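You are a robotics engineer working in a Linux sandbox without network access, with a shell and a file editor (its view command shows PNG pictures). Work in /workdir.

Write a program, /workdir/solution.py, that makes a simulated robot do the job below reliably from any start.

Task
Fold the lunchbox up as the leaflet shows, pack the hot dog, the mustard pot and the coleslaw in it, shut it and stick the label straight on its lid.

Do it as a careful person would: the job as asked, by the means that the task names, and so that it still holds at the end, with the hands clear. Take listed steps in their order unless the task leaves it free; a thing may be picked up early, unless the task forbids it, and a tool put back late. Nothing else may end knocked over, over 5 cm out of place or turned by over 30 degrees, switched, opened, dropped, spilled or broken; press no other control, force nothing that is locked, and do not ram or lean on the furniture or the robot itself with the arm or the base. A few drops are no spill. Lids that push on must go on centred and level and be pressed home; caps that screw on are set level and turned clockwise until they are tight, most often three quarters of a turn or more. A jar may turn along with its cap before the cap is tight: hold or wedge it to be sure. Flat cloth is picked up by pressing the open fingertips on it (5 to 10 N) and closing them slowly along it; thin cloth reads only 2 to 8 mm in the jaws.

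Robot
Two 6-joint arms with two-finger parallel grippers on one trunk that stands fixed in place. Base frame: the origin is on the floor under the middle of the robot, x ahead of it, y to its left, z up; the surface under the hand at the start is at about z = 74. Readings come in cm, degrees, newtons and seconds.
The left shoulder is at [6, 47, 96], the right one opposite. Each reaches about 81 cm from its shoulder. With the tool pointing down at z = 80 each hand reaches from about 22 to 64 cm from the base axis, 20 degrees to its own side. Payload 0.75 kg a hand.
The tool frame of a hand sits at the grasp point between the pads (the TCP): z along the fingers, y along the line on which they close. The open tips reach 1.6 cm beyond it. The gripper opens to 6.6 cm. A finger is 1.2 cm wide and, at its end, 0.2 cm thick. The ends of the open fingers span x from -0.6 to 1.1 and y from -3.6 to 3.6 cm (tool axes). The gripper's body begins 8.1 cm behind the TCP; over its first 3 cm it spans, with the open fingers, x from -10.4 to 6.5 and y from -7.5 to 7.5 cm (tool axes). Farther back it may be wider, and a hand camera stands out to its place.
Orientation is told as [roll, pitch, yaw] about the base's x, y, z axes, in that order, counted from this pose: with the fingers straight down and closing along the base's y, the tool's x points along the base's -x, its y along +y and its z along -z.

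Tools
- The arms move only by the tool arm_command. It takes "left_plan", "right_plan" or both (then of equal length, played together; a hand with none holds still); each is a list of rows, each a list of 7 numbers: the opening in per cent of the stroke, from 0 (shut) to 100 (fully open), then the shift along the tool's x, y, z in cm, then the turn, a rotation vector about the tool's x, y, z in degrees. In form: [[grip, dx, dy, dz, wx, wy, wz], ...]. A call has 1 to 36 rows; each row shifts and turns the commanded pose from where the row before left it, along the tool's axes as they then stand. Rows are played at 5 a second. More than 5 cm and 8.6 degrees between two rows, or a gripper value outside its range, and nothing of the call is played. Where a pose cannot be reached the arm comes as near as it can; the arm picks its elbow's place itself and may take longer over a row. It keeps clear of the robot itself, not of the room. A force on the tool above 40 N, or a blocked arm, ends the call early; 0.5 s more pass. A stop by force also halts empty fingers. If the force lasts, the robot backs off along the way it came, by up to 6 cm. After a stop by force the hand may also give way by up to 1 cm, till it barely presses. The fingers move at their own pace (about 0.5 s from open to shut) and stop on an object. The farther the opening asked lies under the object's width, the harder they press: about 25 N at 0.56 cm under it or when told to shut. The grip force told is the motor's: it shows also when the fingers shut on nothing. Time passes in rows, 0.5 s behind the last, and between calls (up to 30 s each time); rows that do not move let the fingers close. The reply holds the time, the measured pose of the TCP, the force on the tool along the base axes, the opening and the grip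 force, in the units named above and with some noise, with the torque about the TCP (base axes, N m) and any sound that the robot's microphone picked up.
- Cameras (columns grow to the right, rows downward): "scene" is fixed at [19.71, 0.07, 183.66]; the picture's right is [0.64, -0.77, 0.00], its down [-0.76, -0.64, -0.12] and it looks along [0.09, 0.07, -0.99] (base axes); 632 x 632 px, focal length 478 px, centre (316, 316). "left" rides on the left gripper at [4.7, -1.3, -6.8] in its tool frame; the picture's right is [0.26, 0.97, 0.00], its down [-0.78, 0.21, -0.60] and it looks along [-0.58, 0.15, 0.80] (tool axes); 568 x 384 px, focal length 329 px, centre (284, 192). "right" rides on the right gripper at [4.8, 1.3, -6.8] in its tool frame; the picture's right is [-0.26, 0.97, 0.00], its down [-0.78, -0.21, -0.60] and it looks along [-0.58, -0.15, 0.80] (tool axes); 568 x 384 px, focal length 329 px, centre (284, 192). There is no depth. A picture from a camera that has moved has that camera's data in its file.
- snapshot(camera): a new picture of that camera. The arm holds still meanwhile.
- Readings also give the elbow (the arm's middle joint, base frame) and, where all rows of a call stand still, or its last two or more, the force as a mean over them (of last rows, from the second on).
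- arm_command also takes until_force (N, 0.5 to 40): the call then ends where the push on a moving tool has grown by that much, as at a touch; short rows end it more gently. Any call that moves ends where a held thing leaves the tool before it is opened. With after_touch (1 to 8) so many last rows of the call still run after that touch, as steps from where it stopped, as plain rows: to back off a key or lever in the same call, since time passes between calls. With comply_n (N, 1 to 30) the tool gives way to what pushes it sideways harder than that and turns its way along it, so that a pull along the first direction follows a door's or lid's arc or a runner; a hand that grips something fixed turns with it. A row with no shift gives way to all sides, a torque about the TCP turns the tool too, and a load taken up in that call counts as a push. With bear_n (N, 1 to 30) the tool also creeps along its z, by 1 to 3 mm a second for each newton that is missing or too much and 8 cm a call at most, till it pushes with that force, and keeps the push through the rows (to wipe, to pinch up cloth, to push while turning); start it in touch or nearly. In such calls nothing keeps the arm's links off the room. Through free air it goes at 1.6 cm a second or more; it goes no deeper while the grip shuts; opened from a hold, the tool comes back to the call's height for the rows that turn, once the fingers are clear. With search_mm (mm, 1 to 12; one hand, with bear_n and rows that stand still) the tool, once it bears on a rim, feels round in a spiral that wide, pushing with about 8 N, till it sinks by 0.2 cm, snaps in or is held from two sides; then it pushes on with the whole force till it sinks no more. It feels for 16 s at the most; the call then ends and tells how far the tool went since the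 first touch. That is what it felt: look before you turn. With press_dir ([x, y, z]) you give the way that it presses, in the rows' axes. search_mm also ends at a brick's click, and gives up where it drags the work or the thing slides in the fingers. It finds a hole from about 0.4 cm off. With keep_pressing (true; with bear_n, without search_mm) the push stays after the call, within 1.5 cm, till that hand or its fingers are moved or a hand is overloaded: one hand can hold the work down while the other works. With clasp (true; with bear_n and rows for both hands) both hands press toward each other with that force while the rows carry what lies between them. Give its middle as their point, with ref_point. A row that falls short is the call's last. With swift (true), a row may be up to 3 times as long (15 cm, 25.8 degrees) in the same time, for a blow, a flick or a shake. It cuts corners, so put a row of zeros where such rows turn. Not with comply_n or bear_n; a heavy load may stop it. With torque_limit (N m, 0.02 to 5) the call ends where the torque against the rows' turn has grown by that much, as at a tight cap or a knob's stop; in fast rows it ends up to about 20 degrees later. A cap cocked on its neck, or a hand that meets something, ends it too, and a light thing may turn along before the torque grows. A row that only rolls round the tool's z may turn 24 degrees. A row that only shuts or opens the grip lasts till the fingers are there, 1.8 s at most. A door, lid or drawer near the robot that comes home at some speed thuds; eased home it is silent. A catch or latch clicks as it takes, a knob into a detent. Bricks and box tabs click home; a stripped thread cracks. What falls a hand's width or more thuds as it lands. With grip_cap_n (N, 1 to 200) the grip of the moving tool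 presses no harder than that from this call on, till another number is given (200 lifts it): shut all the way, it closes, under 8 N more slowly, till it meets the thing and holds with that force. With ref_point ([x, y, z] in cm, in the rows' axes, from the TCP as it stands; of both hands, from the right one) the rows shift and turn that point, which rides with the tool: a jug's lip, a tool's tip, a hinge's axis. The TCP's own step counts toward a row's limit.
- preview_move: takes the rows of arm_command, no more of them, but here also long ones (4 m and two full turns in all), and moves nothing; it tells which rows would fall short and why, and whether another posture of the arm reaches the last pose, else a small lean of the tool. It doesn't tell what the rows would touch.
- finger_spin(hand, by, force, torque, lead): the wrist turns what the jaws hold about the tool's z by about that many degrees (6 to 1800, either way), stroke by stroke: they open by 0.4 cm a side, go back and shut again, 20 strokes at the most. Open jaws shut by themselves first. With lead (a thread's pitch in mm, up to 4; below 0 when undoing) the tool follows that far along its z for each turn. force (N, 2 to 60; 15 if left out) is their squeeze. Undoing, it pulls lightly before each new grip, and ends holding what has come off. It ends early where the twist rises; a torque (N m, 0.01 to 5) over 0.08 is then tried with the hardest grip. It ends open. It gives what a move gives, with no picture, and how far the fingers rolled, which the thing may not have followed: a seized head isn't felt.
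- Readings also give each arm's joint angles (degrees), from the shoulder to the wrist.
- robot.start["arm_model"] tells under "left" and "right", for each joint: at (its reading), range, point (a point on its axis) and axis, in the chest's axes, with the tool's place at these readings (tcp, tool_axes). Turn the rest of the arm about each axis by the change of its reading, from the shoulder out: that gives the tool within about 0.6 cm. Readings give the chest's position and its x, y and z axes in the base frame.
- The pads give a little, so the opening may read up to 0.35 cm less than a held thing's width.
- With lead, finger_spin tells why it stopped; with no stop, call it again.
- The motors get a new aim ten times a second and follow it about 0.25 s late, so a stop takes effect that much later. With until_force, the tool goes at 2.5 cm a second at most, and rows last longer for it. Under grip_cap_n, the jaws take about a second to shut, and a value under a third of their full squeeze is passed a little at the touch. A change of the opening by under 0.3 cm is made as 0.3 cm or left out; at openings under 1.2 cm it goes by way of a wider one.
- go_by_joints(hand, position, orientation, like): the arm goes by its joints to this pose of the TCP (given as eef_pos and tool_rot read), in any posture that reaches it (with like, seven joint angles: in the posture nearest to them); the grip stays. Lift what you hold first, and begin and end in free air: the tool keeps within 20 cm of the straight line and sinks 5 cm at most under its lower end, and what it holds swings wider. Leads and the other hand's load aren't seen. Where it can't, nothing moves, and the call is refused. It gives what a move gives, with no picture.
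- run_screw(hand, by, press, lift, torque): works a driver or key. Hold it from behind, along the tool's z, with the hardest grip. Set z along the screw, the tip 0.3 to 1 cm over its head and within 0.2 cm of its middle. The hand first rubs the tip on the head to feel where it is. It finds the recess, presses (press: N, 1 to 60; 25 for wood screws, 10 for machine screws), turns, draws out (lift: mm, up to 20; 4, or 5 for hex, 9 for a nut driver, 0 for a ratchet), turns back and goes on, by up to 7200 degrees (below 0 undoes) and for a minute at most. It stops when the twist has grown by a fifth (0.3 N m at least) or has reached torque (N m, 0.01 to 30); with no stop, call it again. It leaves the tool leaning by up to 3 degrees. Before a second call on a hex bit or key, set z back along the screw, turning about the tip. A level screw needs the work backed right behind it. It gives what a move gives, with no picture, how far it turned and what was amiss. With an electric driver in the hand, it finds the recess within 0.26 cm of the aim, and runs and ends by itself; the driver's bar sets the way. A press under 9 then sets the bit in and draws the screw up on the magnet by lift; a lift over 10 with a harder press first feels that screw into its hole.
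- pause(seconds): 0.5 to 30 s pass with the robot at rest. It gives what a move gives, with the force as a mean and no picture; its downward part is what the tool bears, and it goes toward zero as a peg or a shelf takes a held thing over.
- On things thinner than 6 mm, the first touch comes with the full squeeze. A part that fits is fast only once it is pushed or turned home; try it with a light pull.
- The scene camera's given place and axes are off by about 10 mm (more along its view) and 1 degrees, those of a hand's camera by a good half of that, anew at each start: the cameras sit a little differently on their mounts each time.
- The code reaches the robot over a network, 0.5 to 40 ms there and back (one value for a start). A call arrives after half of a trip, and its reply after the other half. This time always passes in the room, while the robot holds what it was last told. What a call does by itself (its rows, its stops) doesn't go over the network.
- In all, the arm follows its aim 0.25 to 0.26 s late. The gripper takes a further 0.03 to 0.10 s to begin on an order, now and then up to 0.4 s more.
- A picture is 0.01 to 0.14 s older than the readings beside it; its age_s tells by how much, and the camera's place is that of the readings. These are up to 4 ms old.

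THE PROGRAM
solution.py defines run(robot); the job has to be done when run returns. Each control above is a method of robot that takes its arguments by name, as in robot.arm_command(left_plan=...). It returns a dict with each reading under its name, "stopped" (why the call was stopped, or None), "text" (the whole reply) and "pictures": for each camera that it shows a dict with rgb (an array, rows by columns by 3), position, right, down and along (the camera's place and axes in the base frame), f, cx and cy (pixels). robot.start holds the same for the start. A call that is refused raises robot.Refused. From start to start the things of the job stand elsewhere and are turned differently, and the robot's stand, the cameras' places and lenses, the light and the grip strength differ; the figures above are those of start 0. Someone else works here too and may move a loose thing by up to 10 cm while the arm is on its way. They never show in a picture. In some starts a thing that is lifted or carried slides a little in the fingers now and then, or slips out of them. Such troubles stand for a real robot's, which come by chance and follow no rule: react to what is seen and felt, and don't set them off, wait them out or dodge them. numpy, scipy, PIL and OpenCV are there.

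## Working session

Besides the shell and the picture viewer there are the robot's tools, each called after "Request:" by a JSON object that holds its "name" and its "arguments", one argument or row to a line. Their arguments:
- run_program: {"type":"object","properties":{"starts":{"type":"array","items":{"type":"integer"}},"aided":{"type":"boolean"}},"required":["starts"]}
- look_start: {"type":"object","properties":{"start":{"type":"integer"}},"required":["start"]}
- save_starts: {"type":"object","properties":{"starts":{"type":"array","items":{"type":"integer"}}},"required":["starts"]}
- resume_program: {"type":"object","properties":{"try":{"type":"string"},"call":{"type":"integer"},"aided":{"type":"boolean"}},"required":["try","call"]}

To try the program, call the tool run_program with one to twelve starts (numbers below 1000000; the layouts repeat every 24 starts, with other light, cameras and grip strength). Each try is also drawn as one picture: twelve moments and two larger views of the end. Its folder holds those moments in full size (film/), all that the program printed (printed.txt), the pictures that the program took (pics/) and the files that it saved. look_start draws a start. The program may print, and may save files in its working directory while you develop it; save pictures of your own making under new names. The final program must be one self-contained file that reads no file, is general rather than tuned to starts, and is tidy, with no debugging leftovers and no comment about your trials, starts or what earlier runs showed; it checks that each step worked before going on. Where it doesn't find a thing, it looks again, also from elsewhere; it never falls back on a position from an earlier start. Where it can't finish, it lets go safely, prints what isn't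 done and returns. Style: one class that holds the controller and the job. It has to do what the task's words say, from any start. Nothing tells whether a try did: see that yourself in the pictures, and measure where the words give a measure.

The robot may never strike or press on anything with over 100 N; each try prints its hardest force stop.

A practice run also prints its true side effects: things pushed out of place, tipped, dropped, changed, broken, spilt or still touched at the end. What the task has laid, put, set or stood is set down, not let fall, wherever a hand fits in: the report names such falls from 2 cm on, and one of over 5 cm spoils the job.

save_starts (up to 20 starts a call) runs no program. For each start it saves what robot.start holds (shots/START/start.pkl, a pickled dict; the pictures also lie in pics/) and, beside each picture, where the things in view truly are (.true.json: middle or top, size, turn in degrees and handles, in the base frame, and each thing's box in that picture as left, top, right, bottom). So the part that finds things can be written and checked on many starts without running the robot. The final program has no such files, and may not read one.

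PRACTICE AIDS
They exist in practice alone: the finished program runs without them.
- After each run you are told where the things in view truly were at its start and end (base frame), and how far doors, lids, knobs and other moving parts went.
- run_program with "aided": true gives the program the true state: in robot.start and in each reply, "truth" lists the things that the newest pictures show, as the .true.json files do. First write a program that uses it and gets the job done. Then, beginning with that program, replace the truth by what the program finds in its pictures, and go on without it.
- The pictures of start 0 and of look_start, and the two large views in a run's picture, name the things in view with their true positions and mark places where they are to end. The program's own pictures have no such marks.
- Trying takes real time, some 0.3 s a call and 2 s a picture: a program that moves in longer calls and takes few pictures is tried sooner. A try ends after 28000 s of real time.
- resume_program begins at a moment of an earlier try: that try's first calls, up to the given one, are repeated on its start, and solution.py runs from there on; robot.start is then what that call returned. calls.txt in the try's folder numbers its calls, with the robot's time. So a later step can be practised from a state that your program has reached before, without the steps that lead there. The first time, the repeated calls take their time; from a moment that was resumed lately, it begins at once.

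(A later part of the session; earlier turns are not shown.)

```bash
cd /workdir && cat solution.py && wc -l dev/*.py && cat dev/core.py
```

```text
import sys; sys.path.insert(0,'/workdir/dev')
from lab import *
def exp(s):
    s.raise_back([41,7,0]);s.set_back();s.crease_front();s.set_front()
def run(robot): lab(Dev,robot,exp,('065_start5',75))
   35 dev/base0.py
   60 dev/cal.py
  105 dev/core.py
   31 dev/dry.py
   63 dev/flat.py
   82 dev/geo.py
  135 dev/job.py
  179 dev/job_old.py
   47 dev/kin.py
  108 dev/lab.py
   25 dev/opt.py
   13 dev/t1.py
   17 dev/t2.py
   10 dev/t3.py
   29 dev/t4.py
   34 dev/t5.py
   21 dev/t6.py
   15 dev/t7.py
   14 dev/t8.py
   16 dev/t9.py
   41 dev/util.py
   85 dev/vis.py
 1165 total
import re
import numpy as np
from kin import *
HANDS=('left','right')
SIDE={'left':1,'right':-1}
TABLE=74.0
TIP=np.array([0.4,0,1.6])
STROKE=6.6
def unit(v):
    v=np.asarray(v,float);return v/np.linalg.norm(v)
class Pose:
    """p: middle between the fingertips' ends."""
    def __init__(s,p,R,gap=0.,finger=0,push=(0,0,0)):
        s.R=R;s.gap=gap;s.p=np.asarray(p,float)-finger*R[:,1]*(gap/2+.1);s.push=np.asarray(push,float)
    def moved(s,d=(0,0,0),gap=None,push=None):
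        return Pose(s.p+d,s.R,s.gap if gap is None else gap,0,s.push if push is None else push)
    def toward(s,o,t):
        w=Rot.from_matrix(s.R.T@o.R).as_rotvec()
        return Pose(s.p+(o.p-s.p)*t,s.R@Rot.from_rotvec(w*t).as_matrix(),s.gap+(o.gap-s.gap)*t,0,s.push+(o.push-s.push)*t)
    def tip(s,finger): return s.p+finger*s.R[:,1]*(s.gap/2+.1)
class Unreachable(Exception): pass
class Stopped(Exception): pass
SOFT=np.array([.3,.25,.18,.5,.6,1.0])   # deg per Nm
class Core:
    def __init__(s,robot):
        s.robot=robot;s.last=robot.start
        s.off={h:np.zeros(6) for h in HANDS}
        s.cmd={h:s.joints(h) for h in HANDS}
        s.want={h:s.joints(h) for h in HANDS}
        s.lead={h:np.zeros(6) for h in HANDS}
        s.bias={h:np.zeros(6) for h in HANDS}
        s.goal={h:s.pose(h) for h in HANDS}
    def call(s,name,**kw):
        r=getattr(s.robot,name)(**kw)
        if 'left_eef_pos' in r: s.last=r
        return r
    def joints(s,h):
        q=qa(h,s.last[h+'_joint angles']);p,R=fk(h,q)
        return q+np.r_[np.degrees(np.linalg.lstsq(jac(h,q)[:3,:3],s.last[h+'_eef_pos']-p,rcond=.05)[0]),0,0,0]
    def pose(s,h):
        p,R=fk(h,s.joints(h)+s.off[h]);return Pose(p+R@TIP,R,s.last[h+'_finger_gap'])
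    def solve(s,h,P):
        a=ik(h,P.p-P.R@TIP,P.R)
        if a is None or a[2]<25: raise Unreachable(f'{h} far {P.p}')
        a=a-s.off[h]
        if np.any(a<LIM[:,0]+3) or np.any(a>LIM[:,1]-3) or a[4]<10: raise Unreachable(f'{h} limit {P.p} {a}')
        return a
    def drive(s,h,P):
        a=s.solve(h,P);g=grav(h,a)
        band=np.array([.17,.55+.08*abs(g[1]),.45+.035*abs(g[2]),.2,.3,.2]);sag=np.array([0,.22+.14*g[1],.12*g[2],.15*g[3],.3*g[4]-.1,0])
        s.lead[h]=np.clip(s.lead[h]+(a-s.want[h])*12,-1,1);s.want[h]=a
        return a+s.lead[h]*band-sag+s.bias[h]+SOFT*(jac(h,a)[:3].T@P.push)/100
    def sync(s,h,P):
        a=s.drive(h,P);p,R=fk(h,a)
        q=a*[-1,1,1,-1,1,-1] if h=='left' else a
        s.cmd[h]=a;s.goal[h]=P.moved(gap=s.goal[h].gap)
        s.call('go_by_joints',hand=h,position=p.tolist(),orientation=torpy(R).tolist(),like=np.insert(q,2,0).tolist())
    def play(s,tracks,**kw):
        n=max(map(len,tracks.values()))
        for k in range(0,n,36):
            plans={}
            for h,tr in tracks.items():
                rows=[]
                for i in range(k,min(n,k+36)):
                    P=tr[min(i,len(tr)-1)];a=s.drive(h,P);p0,R0_=fk(h,s.cmd[h]);p1,R1=fk(h,a)
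                    over=max(np.linalg.norm(p1-p0)/4.8,np.degrees(Rot.from_matrix(R0_.T@R1).magnitude())/8.3)
                    if over>1: a=s.cmd[h]+(a-s.cmd[h])/over;p1,R1=fk(h,a)
                    rows.append([float(np.clip(P.gap/STROKE*100,0,100)),*(R0_.T@(p1-p0)).tolist(),*Rot.from_matrix(R0_.T@R1).as_rotvec(degrees=True).tolist()])
                    s.cmd[h]=a;s.goal[h]=P
                plans[h+'_plan']=rows
            r=s.call('arm_command',**plans,**kw)
            if r['stopped'] and 'left the tool' in r['stopped']:
                i=k+int(re.search(r'row (\d+)',r['stopped']).group(1))-1
                for h in HANDS: s.sync(h,tracks[h][min(i,len(tracks[h])-1)] if h in tracks else s.goal[h])
                return s.play({h:tr[min(i,len(tr)-1):] for h,tr in tracks.items()},**kw)
            if r['stopped'] or 'out of reach' in r['text']:
                s.rebase(*tracks);raise Stopped(r['stopped'] or 'reach')
    def rebase(s,*hands):
        for h in hands:
            s.cmd[h]=s.joints(h);s.want[h]=s.joints(h);s.lead[h]=np.zeros(6);s.goal[h]=s.pose(h).moved(gap=s.goal[h].gap)
    def move(s,speed=12.,hold=0,left=None,right=None,**kw):
        ways={h:(w if isinstance(w,list) else [w]) for h,w in(('left',left),('right',right)) if w is not None}
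        tracks={h:[] for h in ways};at={h:s.goal[h] for h in ways}
        for k in range(max(map(len,ways.values()))):
            to={h:w[min(k,len(w)-1)] for h,w in ways.items()}
            n=max(int(np.ceil(max(np.linalg.norm(to[h].p-at[h].p)/(speed*.2),np.degrees(Rot.from_matrix(at[h].R.T@to[h].R).magnitude())/4.8,np.linalg.norm(to[h].push-at[h].push)/5,1e-6))) for h in ways)
            for h in ways: tracks[h]+=[at[h].toward(to[h],(i+1)/n) for i in range(n)]
            at=to
        for h in ways: tracks[h]+=[at[h]]*hold
        s.play(tracks,**kw)
    def go(s,h,way,**kw): s.move(**{h:way},**kw)
    def swing(s,left=None,right=None):
        tracks={}
        for h,P in(('left',left),('right',right)):
            if P is None: continue
            a0=s.solve(h,s.goal[h])+s.off[h];a1=s.solve(h,P)+s.off[h]
            F=[fk(h,a0+(a1-a0)*t) for t in np.linspace(0,1,11)]
            n=int(np.ceil(10*max(max(np.linalg.norm(p1-p0)/3,np.degrees(Rot.from_matrix(Ra.T@Rb).magnitude())/5) for (p0,Ra),(p1,Rb) in zip(F,F[1:]))))+1
            tracks[h]=[Pose(p+R@TIP,R,P.gap) for p,R in(fk(h,a0+(a1-a0)*t) for t in np.linspace(0,1,n+1)[1:])]
        s.play(tracks)
    def trim(s,*hands):
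        for h in hands: s.bias[h]=np.clip(s.bias[h]+(s.want[h]-s.joints(h))*.8,-1,1)
    def W(s,x,y,z=0.):
        return Rz(s.box[2])@[x,y,z]+[s.box[0],s.box[1],TABLE]
    def A(s,az,tilt,roll=0): return aim(az+s.box[2],tilt,roll)
```

```bash
cd /workdir && cat dev/job.py && echo ------- && cat dev/lab.py
```

```text
from cal import *
FOOD={'hot dog':(16.6,5.4,3.6),'mustard pot':(4.4,4.4,2.7),'coleslaw':(5.6,5.6,3.4)}
OTHER={'left':'right','right':'left'}
def _skin(h):
    pts=[];side=[]
    for k,V in hand_parts(h,0).items():
        Q=[V[a]+(V[b]-V[a])*t for a,b in edges(V) for t in np.linspace(0,1,2+int(np.linalg.norm(V[b]-V[a])/1.3))]
        Q=np.unique(np.round(Q,2),axis=0);pts.append(Q-TIP);side+=[int(k[1:]) if k[0]=='f' else 0]*len(Q)
    return np.vstack(pts),np.array(side)
SKIN={h:_skin(h) for h in HANDS}
def skin(h,P):
    Q,k=SKIN[h];return (Q+np.outer(k,[0,P.gap/2,0]))@P.R.T+P.p
class Block:
    def __init__(s,c,yaw,size,round_=0.): s.c=np.asarray(c,float);s.yaw=yaw;s.size=np.asarray(size,float);s.round=round_
    def distance(s,Q):
        d=abs((Q-s.c)@Rz(s.yaw))-s.size/2;e=d[:,:2]+s.round
        d=np.c_[np.linalg.norm(np.maximum(e,0),axis=1)+np.minimum(e.max(1),0)-s.round,d[:,2]]
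        return (np.linalg.norm(np.maximum(d,0),axis=1)+np.minimum(d.max(1),0)).min()
    def rim(s):
        t=np.linspace(-1,1,9);o=np.ones(9);Q=np.r_[np.c_[t,o],np.c_[t,-o],np.c_[o,t],np.c_[-o,t]]
        if s.round: Q/=np.linalg.norm(Q,axis=1)[:,None]
        return np.c_[Q*s.size[:2]/2,np.zeros(36)]@Rz(s.yaw).T+s.c
PLATE=Block([-1,0,82.3],0,[39,132,2.4])
def food_block(n,x,y,yaw,foot=0.): return Block([x,y,TABLE+foot+FOOD[n][2]/2],yaw,FOOD[n],0 if n=='hot dog' else FOOD[n][0]/2)
def sind(a): return np.sin(np.radians(a))
def cosd(a): return np.cos(np.radians(a))
class Job(Cal):
    def room(s,h,P,blocks):
        try: s.solve(h,P)
        except Unreachable: return -9
        Q=skin(h,P);return min(b.distance(Q) for b in blocks)
    def S(s,h,x,y,z,tilt=0,gap=0,turn=0,roll=90,low=False,lean=0):
        """pose in the box frame mirrored to the hand's side: y counts outward; the tool points inward"""
        k=SIDE[h];R=Rz(s.box[2])@Ry(lean)@aim(-k*(90+turn),tilt,-k*roll)
        return Pose(s.W(x,k*y,z),R,gap,k if low else 0)
    def grips(s,n,b):
        for yaw in (b.yaw+np.array([0,180]) if n=='hot dog' else np.arange(0,360,15)):
            for tilt in (0,12,24):
                az=np.degrees(np.arctan2(b.c[1]-47,b.c[0]-6));R=aim(yaw,tilt*np.sign(cosd(yaw-az)))
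                P=Pose(b.c+[0,0,1.0-b.size[2]/2],R,STROKE)
                yield Pose(P.p+R[:,2]*[1,1,0],R,STROKE),tilt
    def carry_plan(s,n,spots):
        b=s.food[n];others=[PLATE]+[o for m,o in s.food.items() if m!=n];best=(-9,None)
        grips=[(P,t,min(s.room('left',P,others),s.room('left',P.moved([0,0,6]),others))) for P,t in s.grips(n,b)]
        for to in spots:
            A=Rz(to.yaw-b.yaw)
            for P,tilt,r in grips:
                if r<.3: continue
                Q=Pose(to.c+A@(P.p-b.c),A@P.R,STROKE);r=min(r,1.5,s.room('left',Q,others),s.room('left',Q.moved([0,0,6]),others))
                if r>.3:
                    sc=r-.02*tilt-.003*max(abs(s.solve('left',P)[5]),abs(s.solve('left',Q)[5]))-.02*np.linalg.norm(to.c-b.c)
                    if sc>best[0]: best=(sc,(P,Q,to))
        return best[1]
    def spots(s,n,ymin):
        b=s.food[n];o=[]
        for x in range(24,62,2):
            for y in np.arange(ymin+4,50,2.):
                to=food_block(n,x,y,180*round(b.yaw/180) if n=='hot dog' else b.yaw);Q=to.rim()
                if Q[:,0].min()>21 and all(f.distance(Q)>3 for m,f in s.food.items() if m!=n): o.append(to)
        return sorted(o,key=lambda t:np.linalg.norm(t.c-b.c))[:8]
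    def clear_food(s,ymin=41):
        for n in sorted(FOOD,key=lambda n:(n!='hot dog',-s.food[n].c[1])):
            if s.food[n].rim()[:,1].min()>ymin: continue
            P,Q,to=s.carry_plan(n,s.spots(n,ymin));up=[0,0,5]
            s.swing(left=P.moved([0,0,8]));s.move(left=P,speed=6)
            s.move(left=P.moved(gap=0),hold=6,grip_cap_n=5)
            s.move(left=[P.moved(up,0),Q.moved(up,0),Q.moved([0,0,1],0),Q.moved([0,0,-.1],0)],speed=8)
            s.move(left=Q,hold=2);s.move(left=Q.moved([0,0,8]),grip_cap_n=200);s.food[n]=to
    def drag(s,to,y=12,x=0,tilt=10):
        b0=s.box.copy();to=np.array(to,float);at=lambda z:{h:s.S(h,x,y,z,tilt,turn=-25+SIDE[h]*s.box[2],roll=60) for h in HANDS}
        s.swing(**at(10));s.move(**at(1.5));s.move(**at(0),speed=4)
        n=int(max(np.linalg.norm((to-b0)[:2]),abs(to-b0)[2]/5))+1;ways={h:[] for h in HANDS}
        for t in np.linspace(0,1,n+1)[1:]:
            s.box=b0+(to-b0)*t
            for h,P in at(0).items(): ways[h].append(P)
        s.move(**ways,speed=5,hold=1);s.move(**at(4))
    def pin(s,h,x,y,tilt=22,turn=-15,N=12,roll=90,gap=0):
        return s.S(h,x,y,.25,tilt,gap,turn,roll).moved(push=(0,0,-N))
    def slip(s,h): return s.pose(h).p-s.goal[h].p
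    def pin_down(s,h,P,over=9):
        s.swing(**{h:up(P,over)});s.go(h,[up(P,1),up(P,0),P])
    def hop(s,h,P,over=1.5):
        s.go(h,[up(s.goal[h],0),up(s.goal[h],over),up(P,over),up(P,0),P])
    def middle_pin(s,h): return s.pin(h,0,2.5,22,-35,22,-110)
    def pry(s,h,hinge,az,length,R,a0,a1,N,leave=True):
        u=Rz(s.box[2]+az)[:,0];low=-np.sign(R[:,1]@u)
        at=lambda r,z,gap=3.8,N=0:Pose(s.W(*hinge,z)-u*r,R,gap,low,u*N);r0=length*cosd(a0);z0=max(-.2,length*sind(a0)-1.5)
        s.go(h,[at(r0+.8,z0+3,STROKE),at(r0+.8,z0+1,STROKE),at(r0+.8,z0,STROKE)],speed=8);z1=max(z0,s.pose(h).tip(low)[2]-TABLE+.15)
        way=[s.goal[h].moved(gap=3.8)]*3+[at(length*cosd(a)-.2,z1+length*(sind(a)-sind(a0)),N=N*np.interp(a,[20,60],[1,.2])) for a in np.linspace(a0,a1,6)]
        s.go(h,way,speed=5);s.see('pried',['scene',h])
        if leave: s.go(h,s.goal[h].moved(-u*2.2+[0,0,.5],STROKE,(0,0,0)),speed=8,hold=1)
        return at
    def wing(s,t,b,d=1.3,gap=0,low=0,base=0):
        R,p=frames(s.box,{'B':t,'lW':b,'base':base})['lW'];return Pose(R@[20+.21*d,9.2+d,-.25*low]+p,R@aim(-102,90,90),gap,-low)
    def take_wing(s):
        h,o='left','right';R=s.A(-90,7,-90)
        s.move(left=up(s.goal[h],4),right=up(s.goal[o],4));s.swing(left=Pose(s.W(20,13,5),R,STROKE));s.pin_down(o,s.pin(o,20,5,28,N=20),3)
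        for go in range(3):
            s.pry(h,(20,9.2),-90,5.35,R,s.ang['lW'],45+s.ang['lW']*.8,7);s.survey()
            if s.ang['lW']>14 or s.dry: break
        under=lambda y,z:Pose(s.W(21,y,z),s.wing(0,40).R,4,-1)
        s.go(h,up(s.goal[h],2));s.swing(left=under(16.5,4))
        s.go(h,[under(15.5,.15),under(13.2,.15),s.wing(0,40,3.8,4,1),s.wing(0,40,1.3,3,1),s.wing(0,40,1.3,1.3,1),s.wing(0,40)],speed=5,hold=2)
    def raise_back(s,to):
        h,o='left','right';w=lambda t:s.wing(t,np.interp(t,[0,50,90],[40,15,0]));pin=lambda N:s.pin(o,-3,9,45,-10,N)
        s.hop(o,pin(15));s.go(h,[w(t) for t in range(10,91,10)]+[s.wing(t,0) for t in(75,60,50)],speed=12)
        b0=s.box.copy();ways={h:[],o:[]}
        for t in np.linspace(0,1,6):
            s.box=b0+(np.array(to)-b0)*t;ways[h].append(s.wing(50,0));ways[o].append(pin(10))
        s.move(**ways,speed=6);s.survey()
    def set_back(s):
        h,o='left','right';press=lambda t,y=6,off=.4:s.S(o,6.4+5*cosd(t)+off*sind(t),y,.15+5*sind(t)-off*cosd(t),45,0,25,110)
        G=s.goal[o];s.move(left=[s.wing(t,-3) for t in range(60,131,10)],right=G.moved(push=(0,0,-16)),speed=12)
        s.go(o,[up(G,0),up(G,1),s.S(o,-3,19,2.5,45,turn=-10)])
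        s.move(left=[s.wing(140,-3)],right=[press(140,19,3),press(140,6,3),press(140)]);s.see('caught',['scene'])
        s.move(left=s.wing(149,-3),right=press(149).moved(push=(0,0,-10)),speed=3);s.see('pressed',['scene'])
        s.call('pause',seconds=9);s.see('held',['scene'])
        s.go(o,[press(149,6,3),press(140,19,3),s.S(o,-3,21,4,45,turn=-10)]);s.go(h,[s.wing(t,-3) for t in range(140,79,-10)]);s.survey()
    def crease_front(s):
        h,o='left','right';P=s.pin(o,-8.5,0,16,-45,18,110)
        s.swing(right=up(P,6).moved([0,-10,0]));s.go(o,[up(P,1),up(P,0),P])
        s.go(h,[s.wing(80,-3,base=t) for t in(10,20,30,40,52)],speed=8,hold=5);s.see('tipped',['scene'])
        s.go(h,s.wing(80,-3,base=28))
        s.go(o,[up(P,0),up(P,5).moved([0,-3,0])]);s.go(h,[s.wing(80,-3,base=t) for t in(14,0)]+[s.wing(80,0,gap=5),s.wing(80,0,9,5)],speed=8);s.survey()
    def set_front(s):
        h,o='left','right';R=lambda tilt:s.A(0,tilt,-90)
        s.go(h,s.goal[h].moved([-12,3,0]));s.go(o,up(s.goal[o],3).moved([0,-7,0]));P=s.pin(o,1.3,6.5,35,-15,24,-120)
        s.swing(left=Pose(s.W(-10,18,10),R(10),STROKE),right=up(P,8).moved([-5,-3,0]))
        s.move(left=Pose(s.W(-10,3,6),R(10),STROKE),right=[up(P,1),up(P,0),P])
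        s.pry(h,(-6.4,3),0,6.3,R(10),s.ang['F'],60,6,False);u=Rz(s.box[2])[:,0];low=-np.sign(R(0)[:,1]@u)
        arc=lambda t,N=0:Pose(s.W(-6.4-5*cosd(t)-.2*sind(t),3,5*sind(t)+.15-.2*cosd(t)),R(np.interp(t,[75,140],[10,25])),3.8,low,N*(u*sind(t)+[0,0,cosd(t)]))
        s.go(h,[arc(t,4) for t in(75,90,105,120,135)]+[arc(149,12)],speed=5);s.see('pressed',['scene'])
        s.call('pause',seconds=9);s.see('held',['scene'])
        s.go(h,[arc(130),arc(110),arc(95),arc(75),up(arc(75),4)],speed=6);s.survey()
def up(P,z,gap=None): return P.moved([0,0,z],gap,(0,0,0))
-------
import sys,os,traceback
from util import *
from core import *
AB={'front wall':'F','back wall':'B','lid':'Lid','tuck flap':'T'}
for n,k in(('left','l'),('right','r')):
    AB.update({f'{n} front ear':k+'FE',f'{n} back ear':k+'BE',f'{n} outer wall':k+'O',f'{n} wall top':k+'T',f'{n} inner wall':k+'I',f'{n} lid wing':k+'W'})
class Lab:
    """dev mixin: logs, state for resume"""
    def setup(s,resume=None):
        s.n=0;s.T={};s.shots=[];s.states={};s.motion=pickle.dumps({})
        if resume:
            st=pickle.load(open(f'/workdir/runs/{resume[0]}/states.pkl','rb'))
            s.__dict__.update(pickle.loads(st[resume[1]]));s.n=resume[1]
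            s.states={k:v for k,v in st.items() if k<resume[1]}
        else: s.T={t['name']:t for t in s.robot.start.get('truth',[])}
    def keep(s):
        s.states[s.n]=pickle.dumps({k:({a:b for a,b in v.items() if a!='pictures'} if k=='last' else v) for k,v in {**s.__dict__,**pickle.loads(s.motion)}.items() if k not in('robot','shots','states')})
    def call(s,name,**kw):
        s.keep()
        r=super().call(name,**kw);s.n+=1;s.motion=pickle.dumps({k:getattr(s,k) for k in('cmd','lead','want','goal')})
        if name in('arm_command',):
            o=f'[{s.n}] {r["clock"]}'
            for h in HANDS:
                if h+'_plan' in kw:
                    P=s.pose(h);A=Rz(getattr(s,'box',[0,0,0])[2]);fm=lambda v,k:' '.join(f'{x:.{k}f}' for x in v);o+=f' {h[0].upper()}({fm((P.p-s.W(0,0))@A,1)}) e({fm((P.p-s.goal[h].p)@A*10,0)}) F({fm(r[h+"_force"],0)}) g{P.gap:.1f}'
            print(o)
            for l in r['text'].split('\n'):
                if l and not l.startswith(('left_','right_','clock','chest')) and 'allow a turn' not in l and 'stops so far' not in l: print('   !!',l)
        return r
    def see(s,tag='',cams=('scene','left','right')):
        seen={}
        for c in cams:
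            r=s.call('snapshot',camera=c);im=r['pictures'][c]['rgb']
            if c=='scene':
                u=proj(r['pictures'][c],s.W(3,0,3));w=int(r['pictures'][c]['f']*30/np.linalg.norm(r['pictures'][c]['position']-s.W(3,0,3)))
                im=cv2.resize(cv2.getRectSubPix(im,(2*w,2*w),tuple(map(float,u))),(384,384),interpolation=cv2.INTER_CUBIC)
            else: im=im[::-1,::-1]
            im=np.ascontiguousarray(im);cv2.putText(im,f'{s.n} {c[0]} {tag}',(4,18),0,.6,(0,255,0),2);s.shots.append(im)
            seen.update({t['name']:t for t in r.get('truth',[])})
        for w in('back','front'):
            if f'lunchbox {w} wall' not in seen:
                for n in HANDS:
                    e=seen.get(f'lunchbox {n} {w} ear')
                    if e: print(f'  ({w}~{np.degrees(np.arctan2(abs(e["axis"][2]),SIDE[n]*(np.array(e["axis"])@Rz(s.box[2]))[0])):.0f})',end='');break
        s.T.update(seen);b=seen.get('lunchbox')
        print(f'  SEE[{s.n}] {tag}:','%.1f %.1f %.1f y%d t%d'%(*b['centre'],b['yaw']+90,b['tilt']) if b else '',' '.join(f"{v}={seen['lunchbox '+k]['now']:.3g}" for k,v in AB.items() if 'lunchbox '+k in seen and abs(seen['lunchbox '+k]['now'])>1.5))
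        return seen
    def finish(s):
        s.keep();pickle.dump(s.states,open('states.pkl','wb'))
        save('see',np.zeros((8,8,3)))
        if s.shots:
            rows=[[]]
            for im in s.shots:
                if sum(i.shape[1] for i in rows[-1])+im.shape[1]>1920: rows.append([])
                rows[-1].append(im)
            M=grid([np.hstack(r) for r in rows],1);Image.fromarray(M).save('see.png')
            sc=min(1,(.9e6/M.shape[0]/M.shape[1])**.5);save('see',cv2.resize(M,None,fx=sc,fy=sc,interpolation=cv2.INTER_AREA))
def lab(cls,robot,fn,resume=None):
    sys.stdout=open('out.txt','w',buffering=1)
    s=cls(robot);s.setup(resume)
    try: fn(s)
    except Exception as e: print('File "',[f'{os.path.basename(f.filename)}:{f.lineno}' for f in traceback.extract_tb(e.__traceback__)][1:],repr(e)[:300])
    s.finish();print('calls',s.n);sys.stdout.close();sys.stdout=sys.__stdout__
    os.system('cp out.txt /workdir/v/out.txt')
class Dev(Lab,Core): pass
from job import *
class Dev(Lab,Job):
    dry=False
    def survey(s,cams=('scene','left','right')):
        n=len(s.shots);s.truebox('survey',cams);s.shots=s.shots[:n+1]
        s.ang={v:s.T.get('lunchbox '+k,{'now':0.})['now'] for k,v in AB.items()}
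    def play(s,tracks,**kw):
        if getattr(s,'dry',0) or 1:
            n=max(map(len,tracks.values()));worst={};Rm=room(s.T);Rm.update({n:cub(*[(-a/2,a/2) for a in b.size])@Rz(b.yaw).T+b.c for n,b in getattr(s,'food',{}).items()})
            for i in list(range(0,n,3))+[n-1]:
                H={h:hand_world(h,tracks[h][min(i,len(tracks[h])-1)] if h in tracks else s.goal[h]) for h in HANDS}
                for h in tracks:
                    for d,a,b in nearest(H[h],Rm,1):
                        if not(a[0]=='f' and b in FOOD and np.linalg.norm(Rm[b].mean(0)[:2]-s.goal[h].p[:2])<1.5): worst[h,a,b]=min(d,worst.get((h,a,b),9))
                    for a,V in H[h].items():
                        if a[0]!='f' and V[:,2].min()<TABLE+1: worst[h,a,'table']=min(round(V[:,2].min()-TABLE,1),worst.get((h,a,'table'),9))
                for d,a,b in nearest(H['left'],H['right'],1.5): worst['L-R',a,b]=min(d,worst.get(('L-R',a,b),9))
            if worst: print(f'  CLEAR[{s.n+1}]',' '.join(f"{'/'.join(k)}={v}" for k,v in worst.items()))
        super().play(tracks,**kw)
    def draw(s,ang=None,views=((0,25),(-90,20),(0,89))):
        G=[(box_world(s.box,ang or s.ang),(215,170,110)),(hand_world('left',s.goal['left']),(110,130,200)),(hand_world('right',s.goal['right']),(110,190,130)),(room(s.T),(170,150,170))]
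        s.shots+=[render(G,az,el,s.W(3,0,6),52,384) for az,el in views]
    def zoom(s,tag,h):
        seen=s.see(tag,[h]);im=s.shots.pop();u=int(284-SIDE[h]*(12+s.goal[h].gap*16.5))
        im=cv2.resize(im[150:310,u-80:u+80],(384,384),interpolation=cv2.INTER_CUBIC);cv2.putText(im,f'{s.n} {tag}',(4,18),0,.6,(0,255,0),2);s.shots.append(im);return seen
    def begin(s):
        """calibration (cached per start) and true places"""
        key=str(np.round(s.robot.start['pictures']['scene']['position'],1));f='/workdir/dev/calcache.pkl';C=pickle.load(open(f,'rb')) if os.path.exists(f) else {}
        tb=boxpose(s.T)
        if key in C or getattr(s,'dry',0):
            s.box=tb.copy();s.__dict__.update(C.get(key,{}));s.sync('left',s.park('left'));s.sync('right',s.park('right'))
        else:
            s.calibrate();C[key]={k:getattr(s,k) for k in('off','mount','box','scene')};pickle.dump(C,open(f,'wb'))
        s.see('start',['scene']);s.shots.pop();s.shift=s.box-boxpose(s.T);s.truefood()
    def truefood(s):
        s.food={n:food_block(n,*(s.T[n]['centre'][:2]+s.shift[:2]),s.T[n]['yaw'],s.T[n]['centre'][2]-TABLE-FOOD[n][2]/2) for n in FOOD}
    def truebox(s,tag='',cams=['scene']):
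        T=s.see(tag,cams)
        if getattr(s,'dry',0): return
        M={'lunchbox':0,'lunchbox back wall':6.4,'lunchbox front wall':-6.4,'lunchbox left outer wall':10.32j,'lunchbox right outer wall':-10.32j}
        a=np.array([M[n] for n in M if n in T]);b=np.array([complex(*T[n].get('pivot',T[n]['centre'])[:2]) for n in M if n in T])
        r=np.sum((b-b.mean())*np.conj(a-a.mean()));r/=abs(r);c=b.mean()-r*a.mean();new=np.array([c.real,c.imag,np.degrees(np.angle(r))])+s.shift
        print('  box',new,'moved',new-s.box);s.box=new
```

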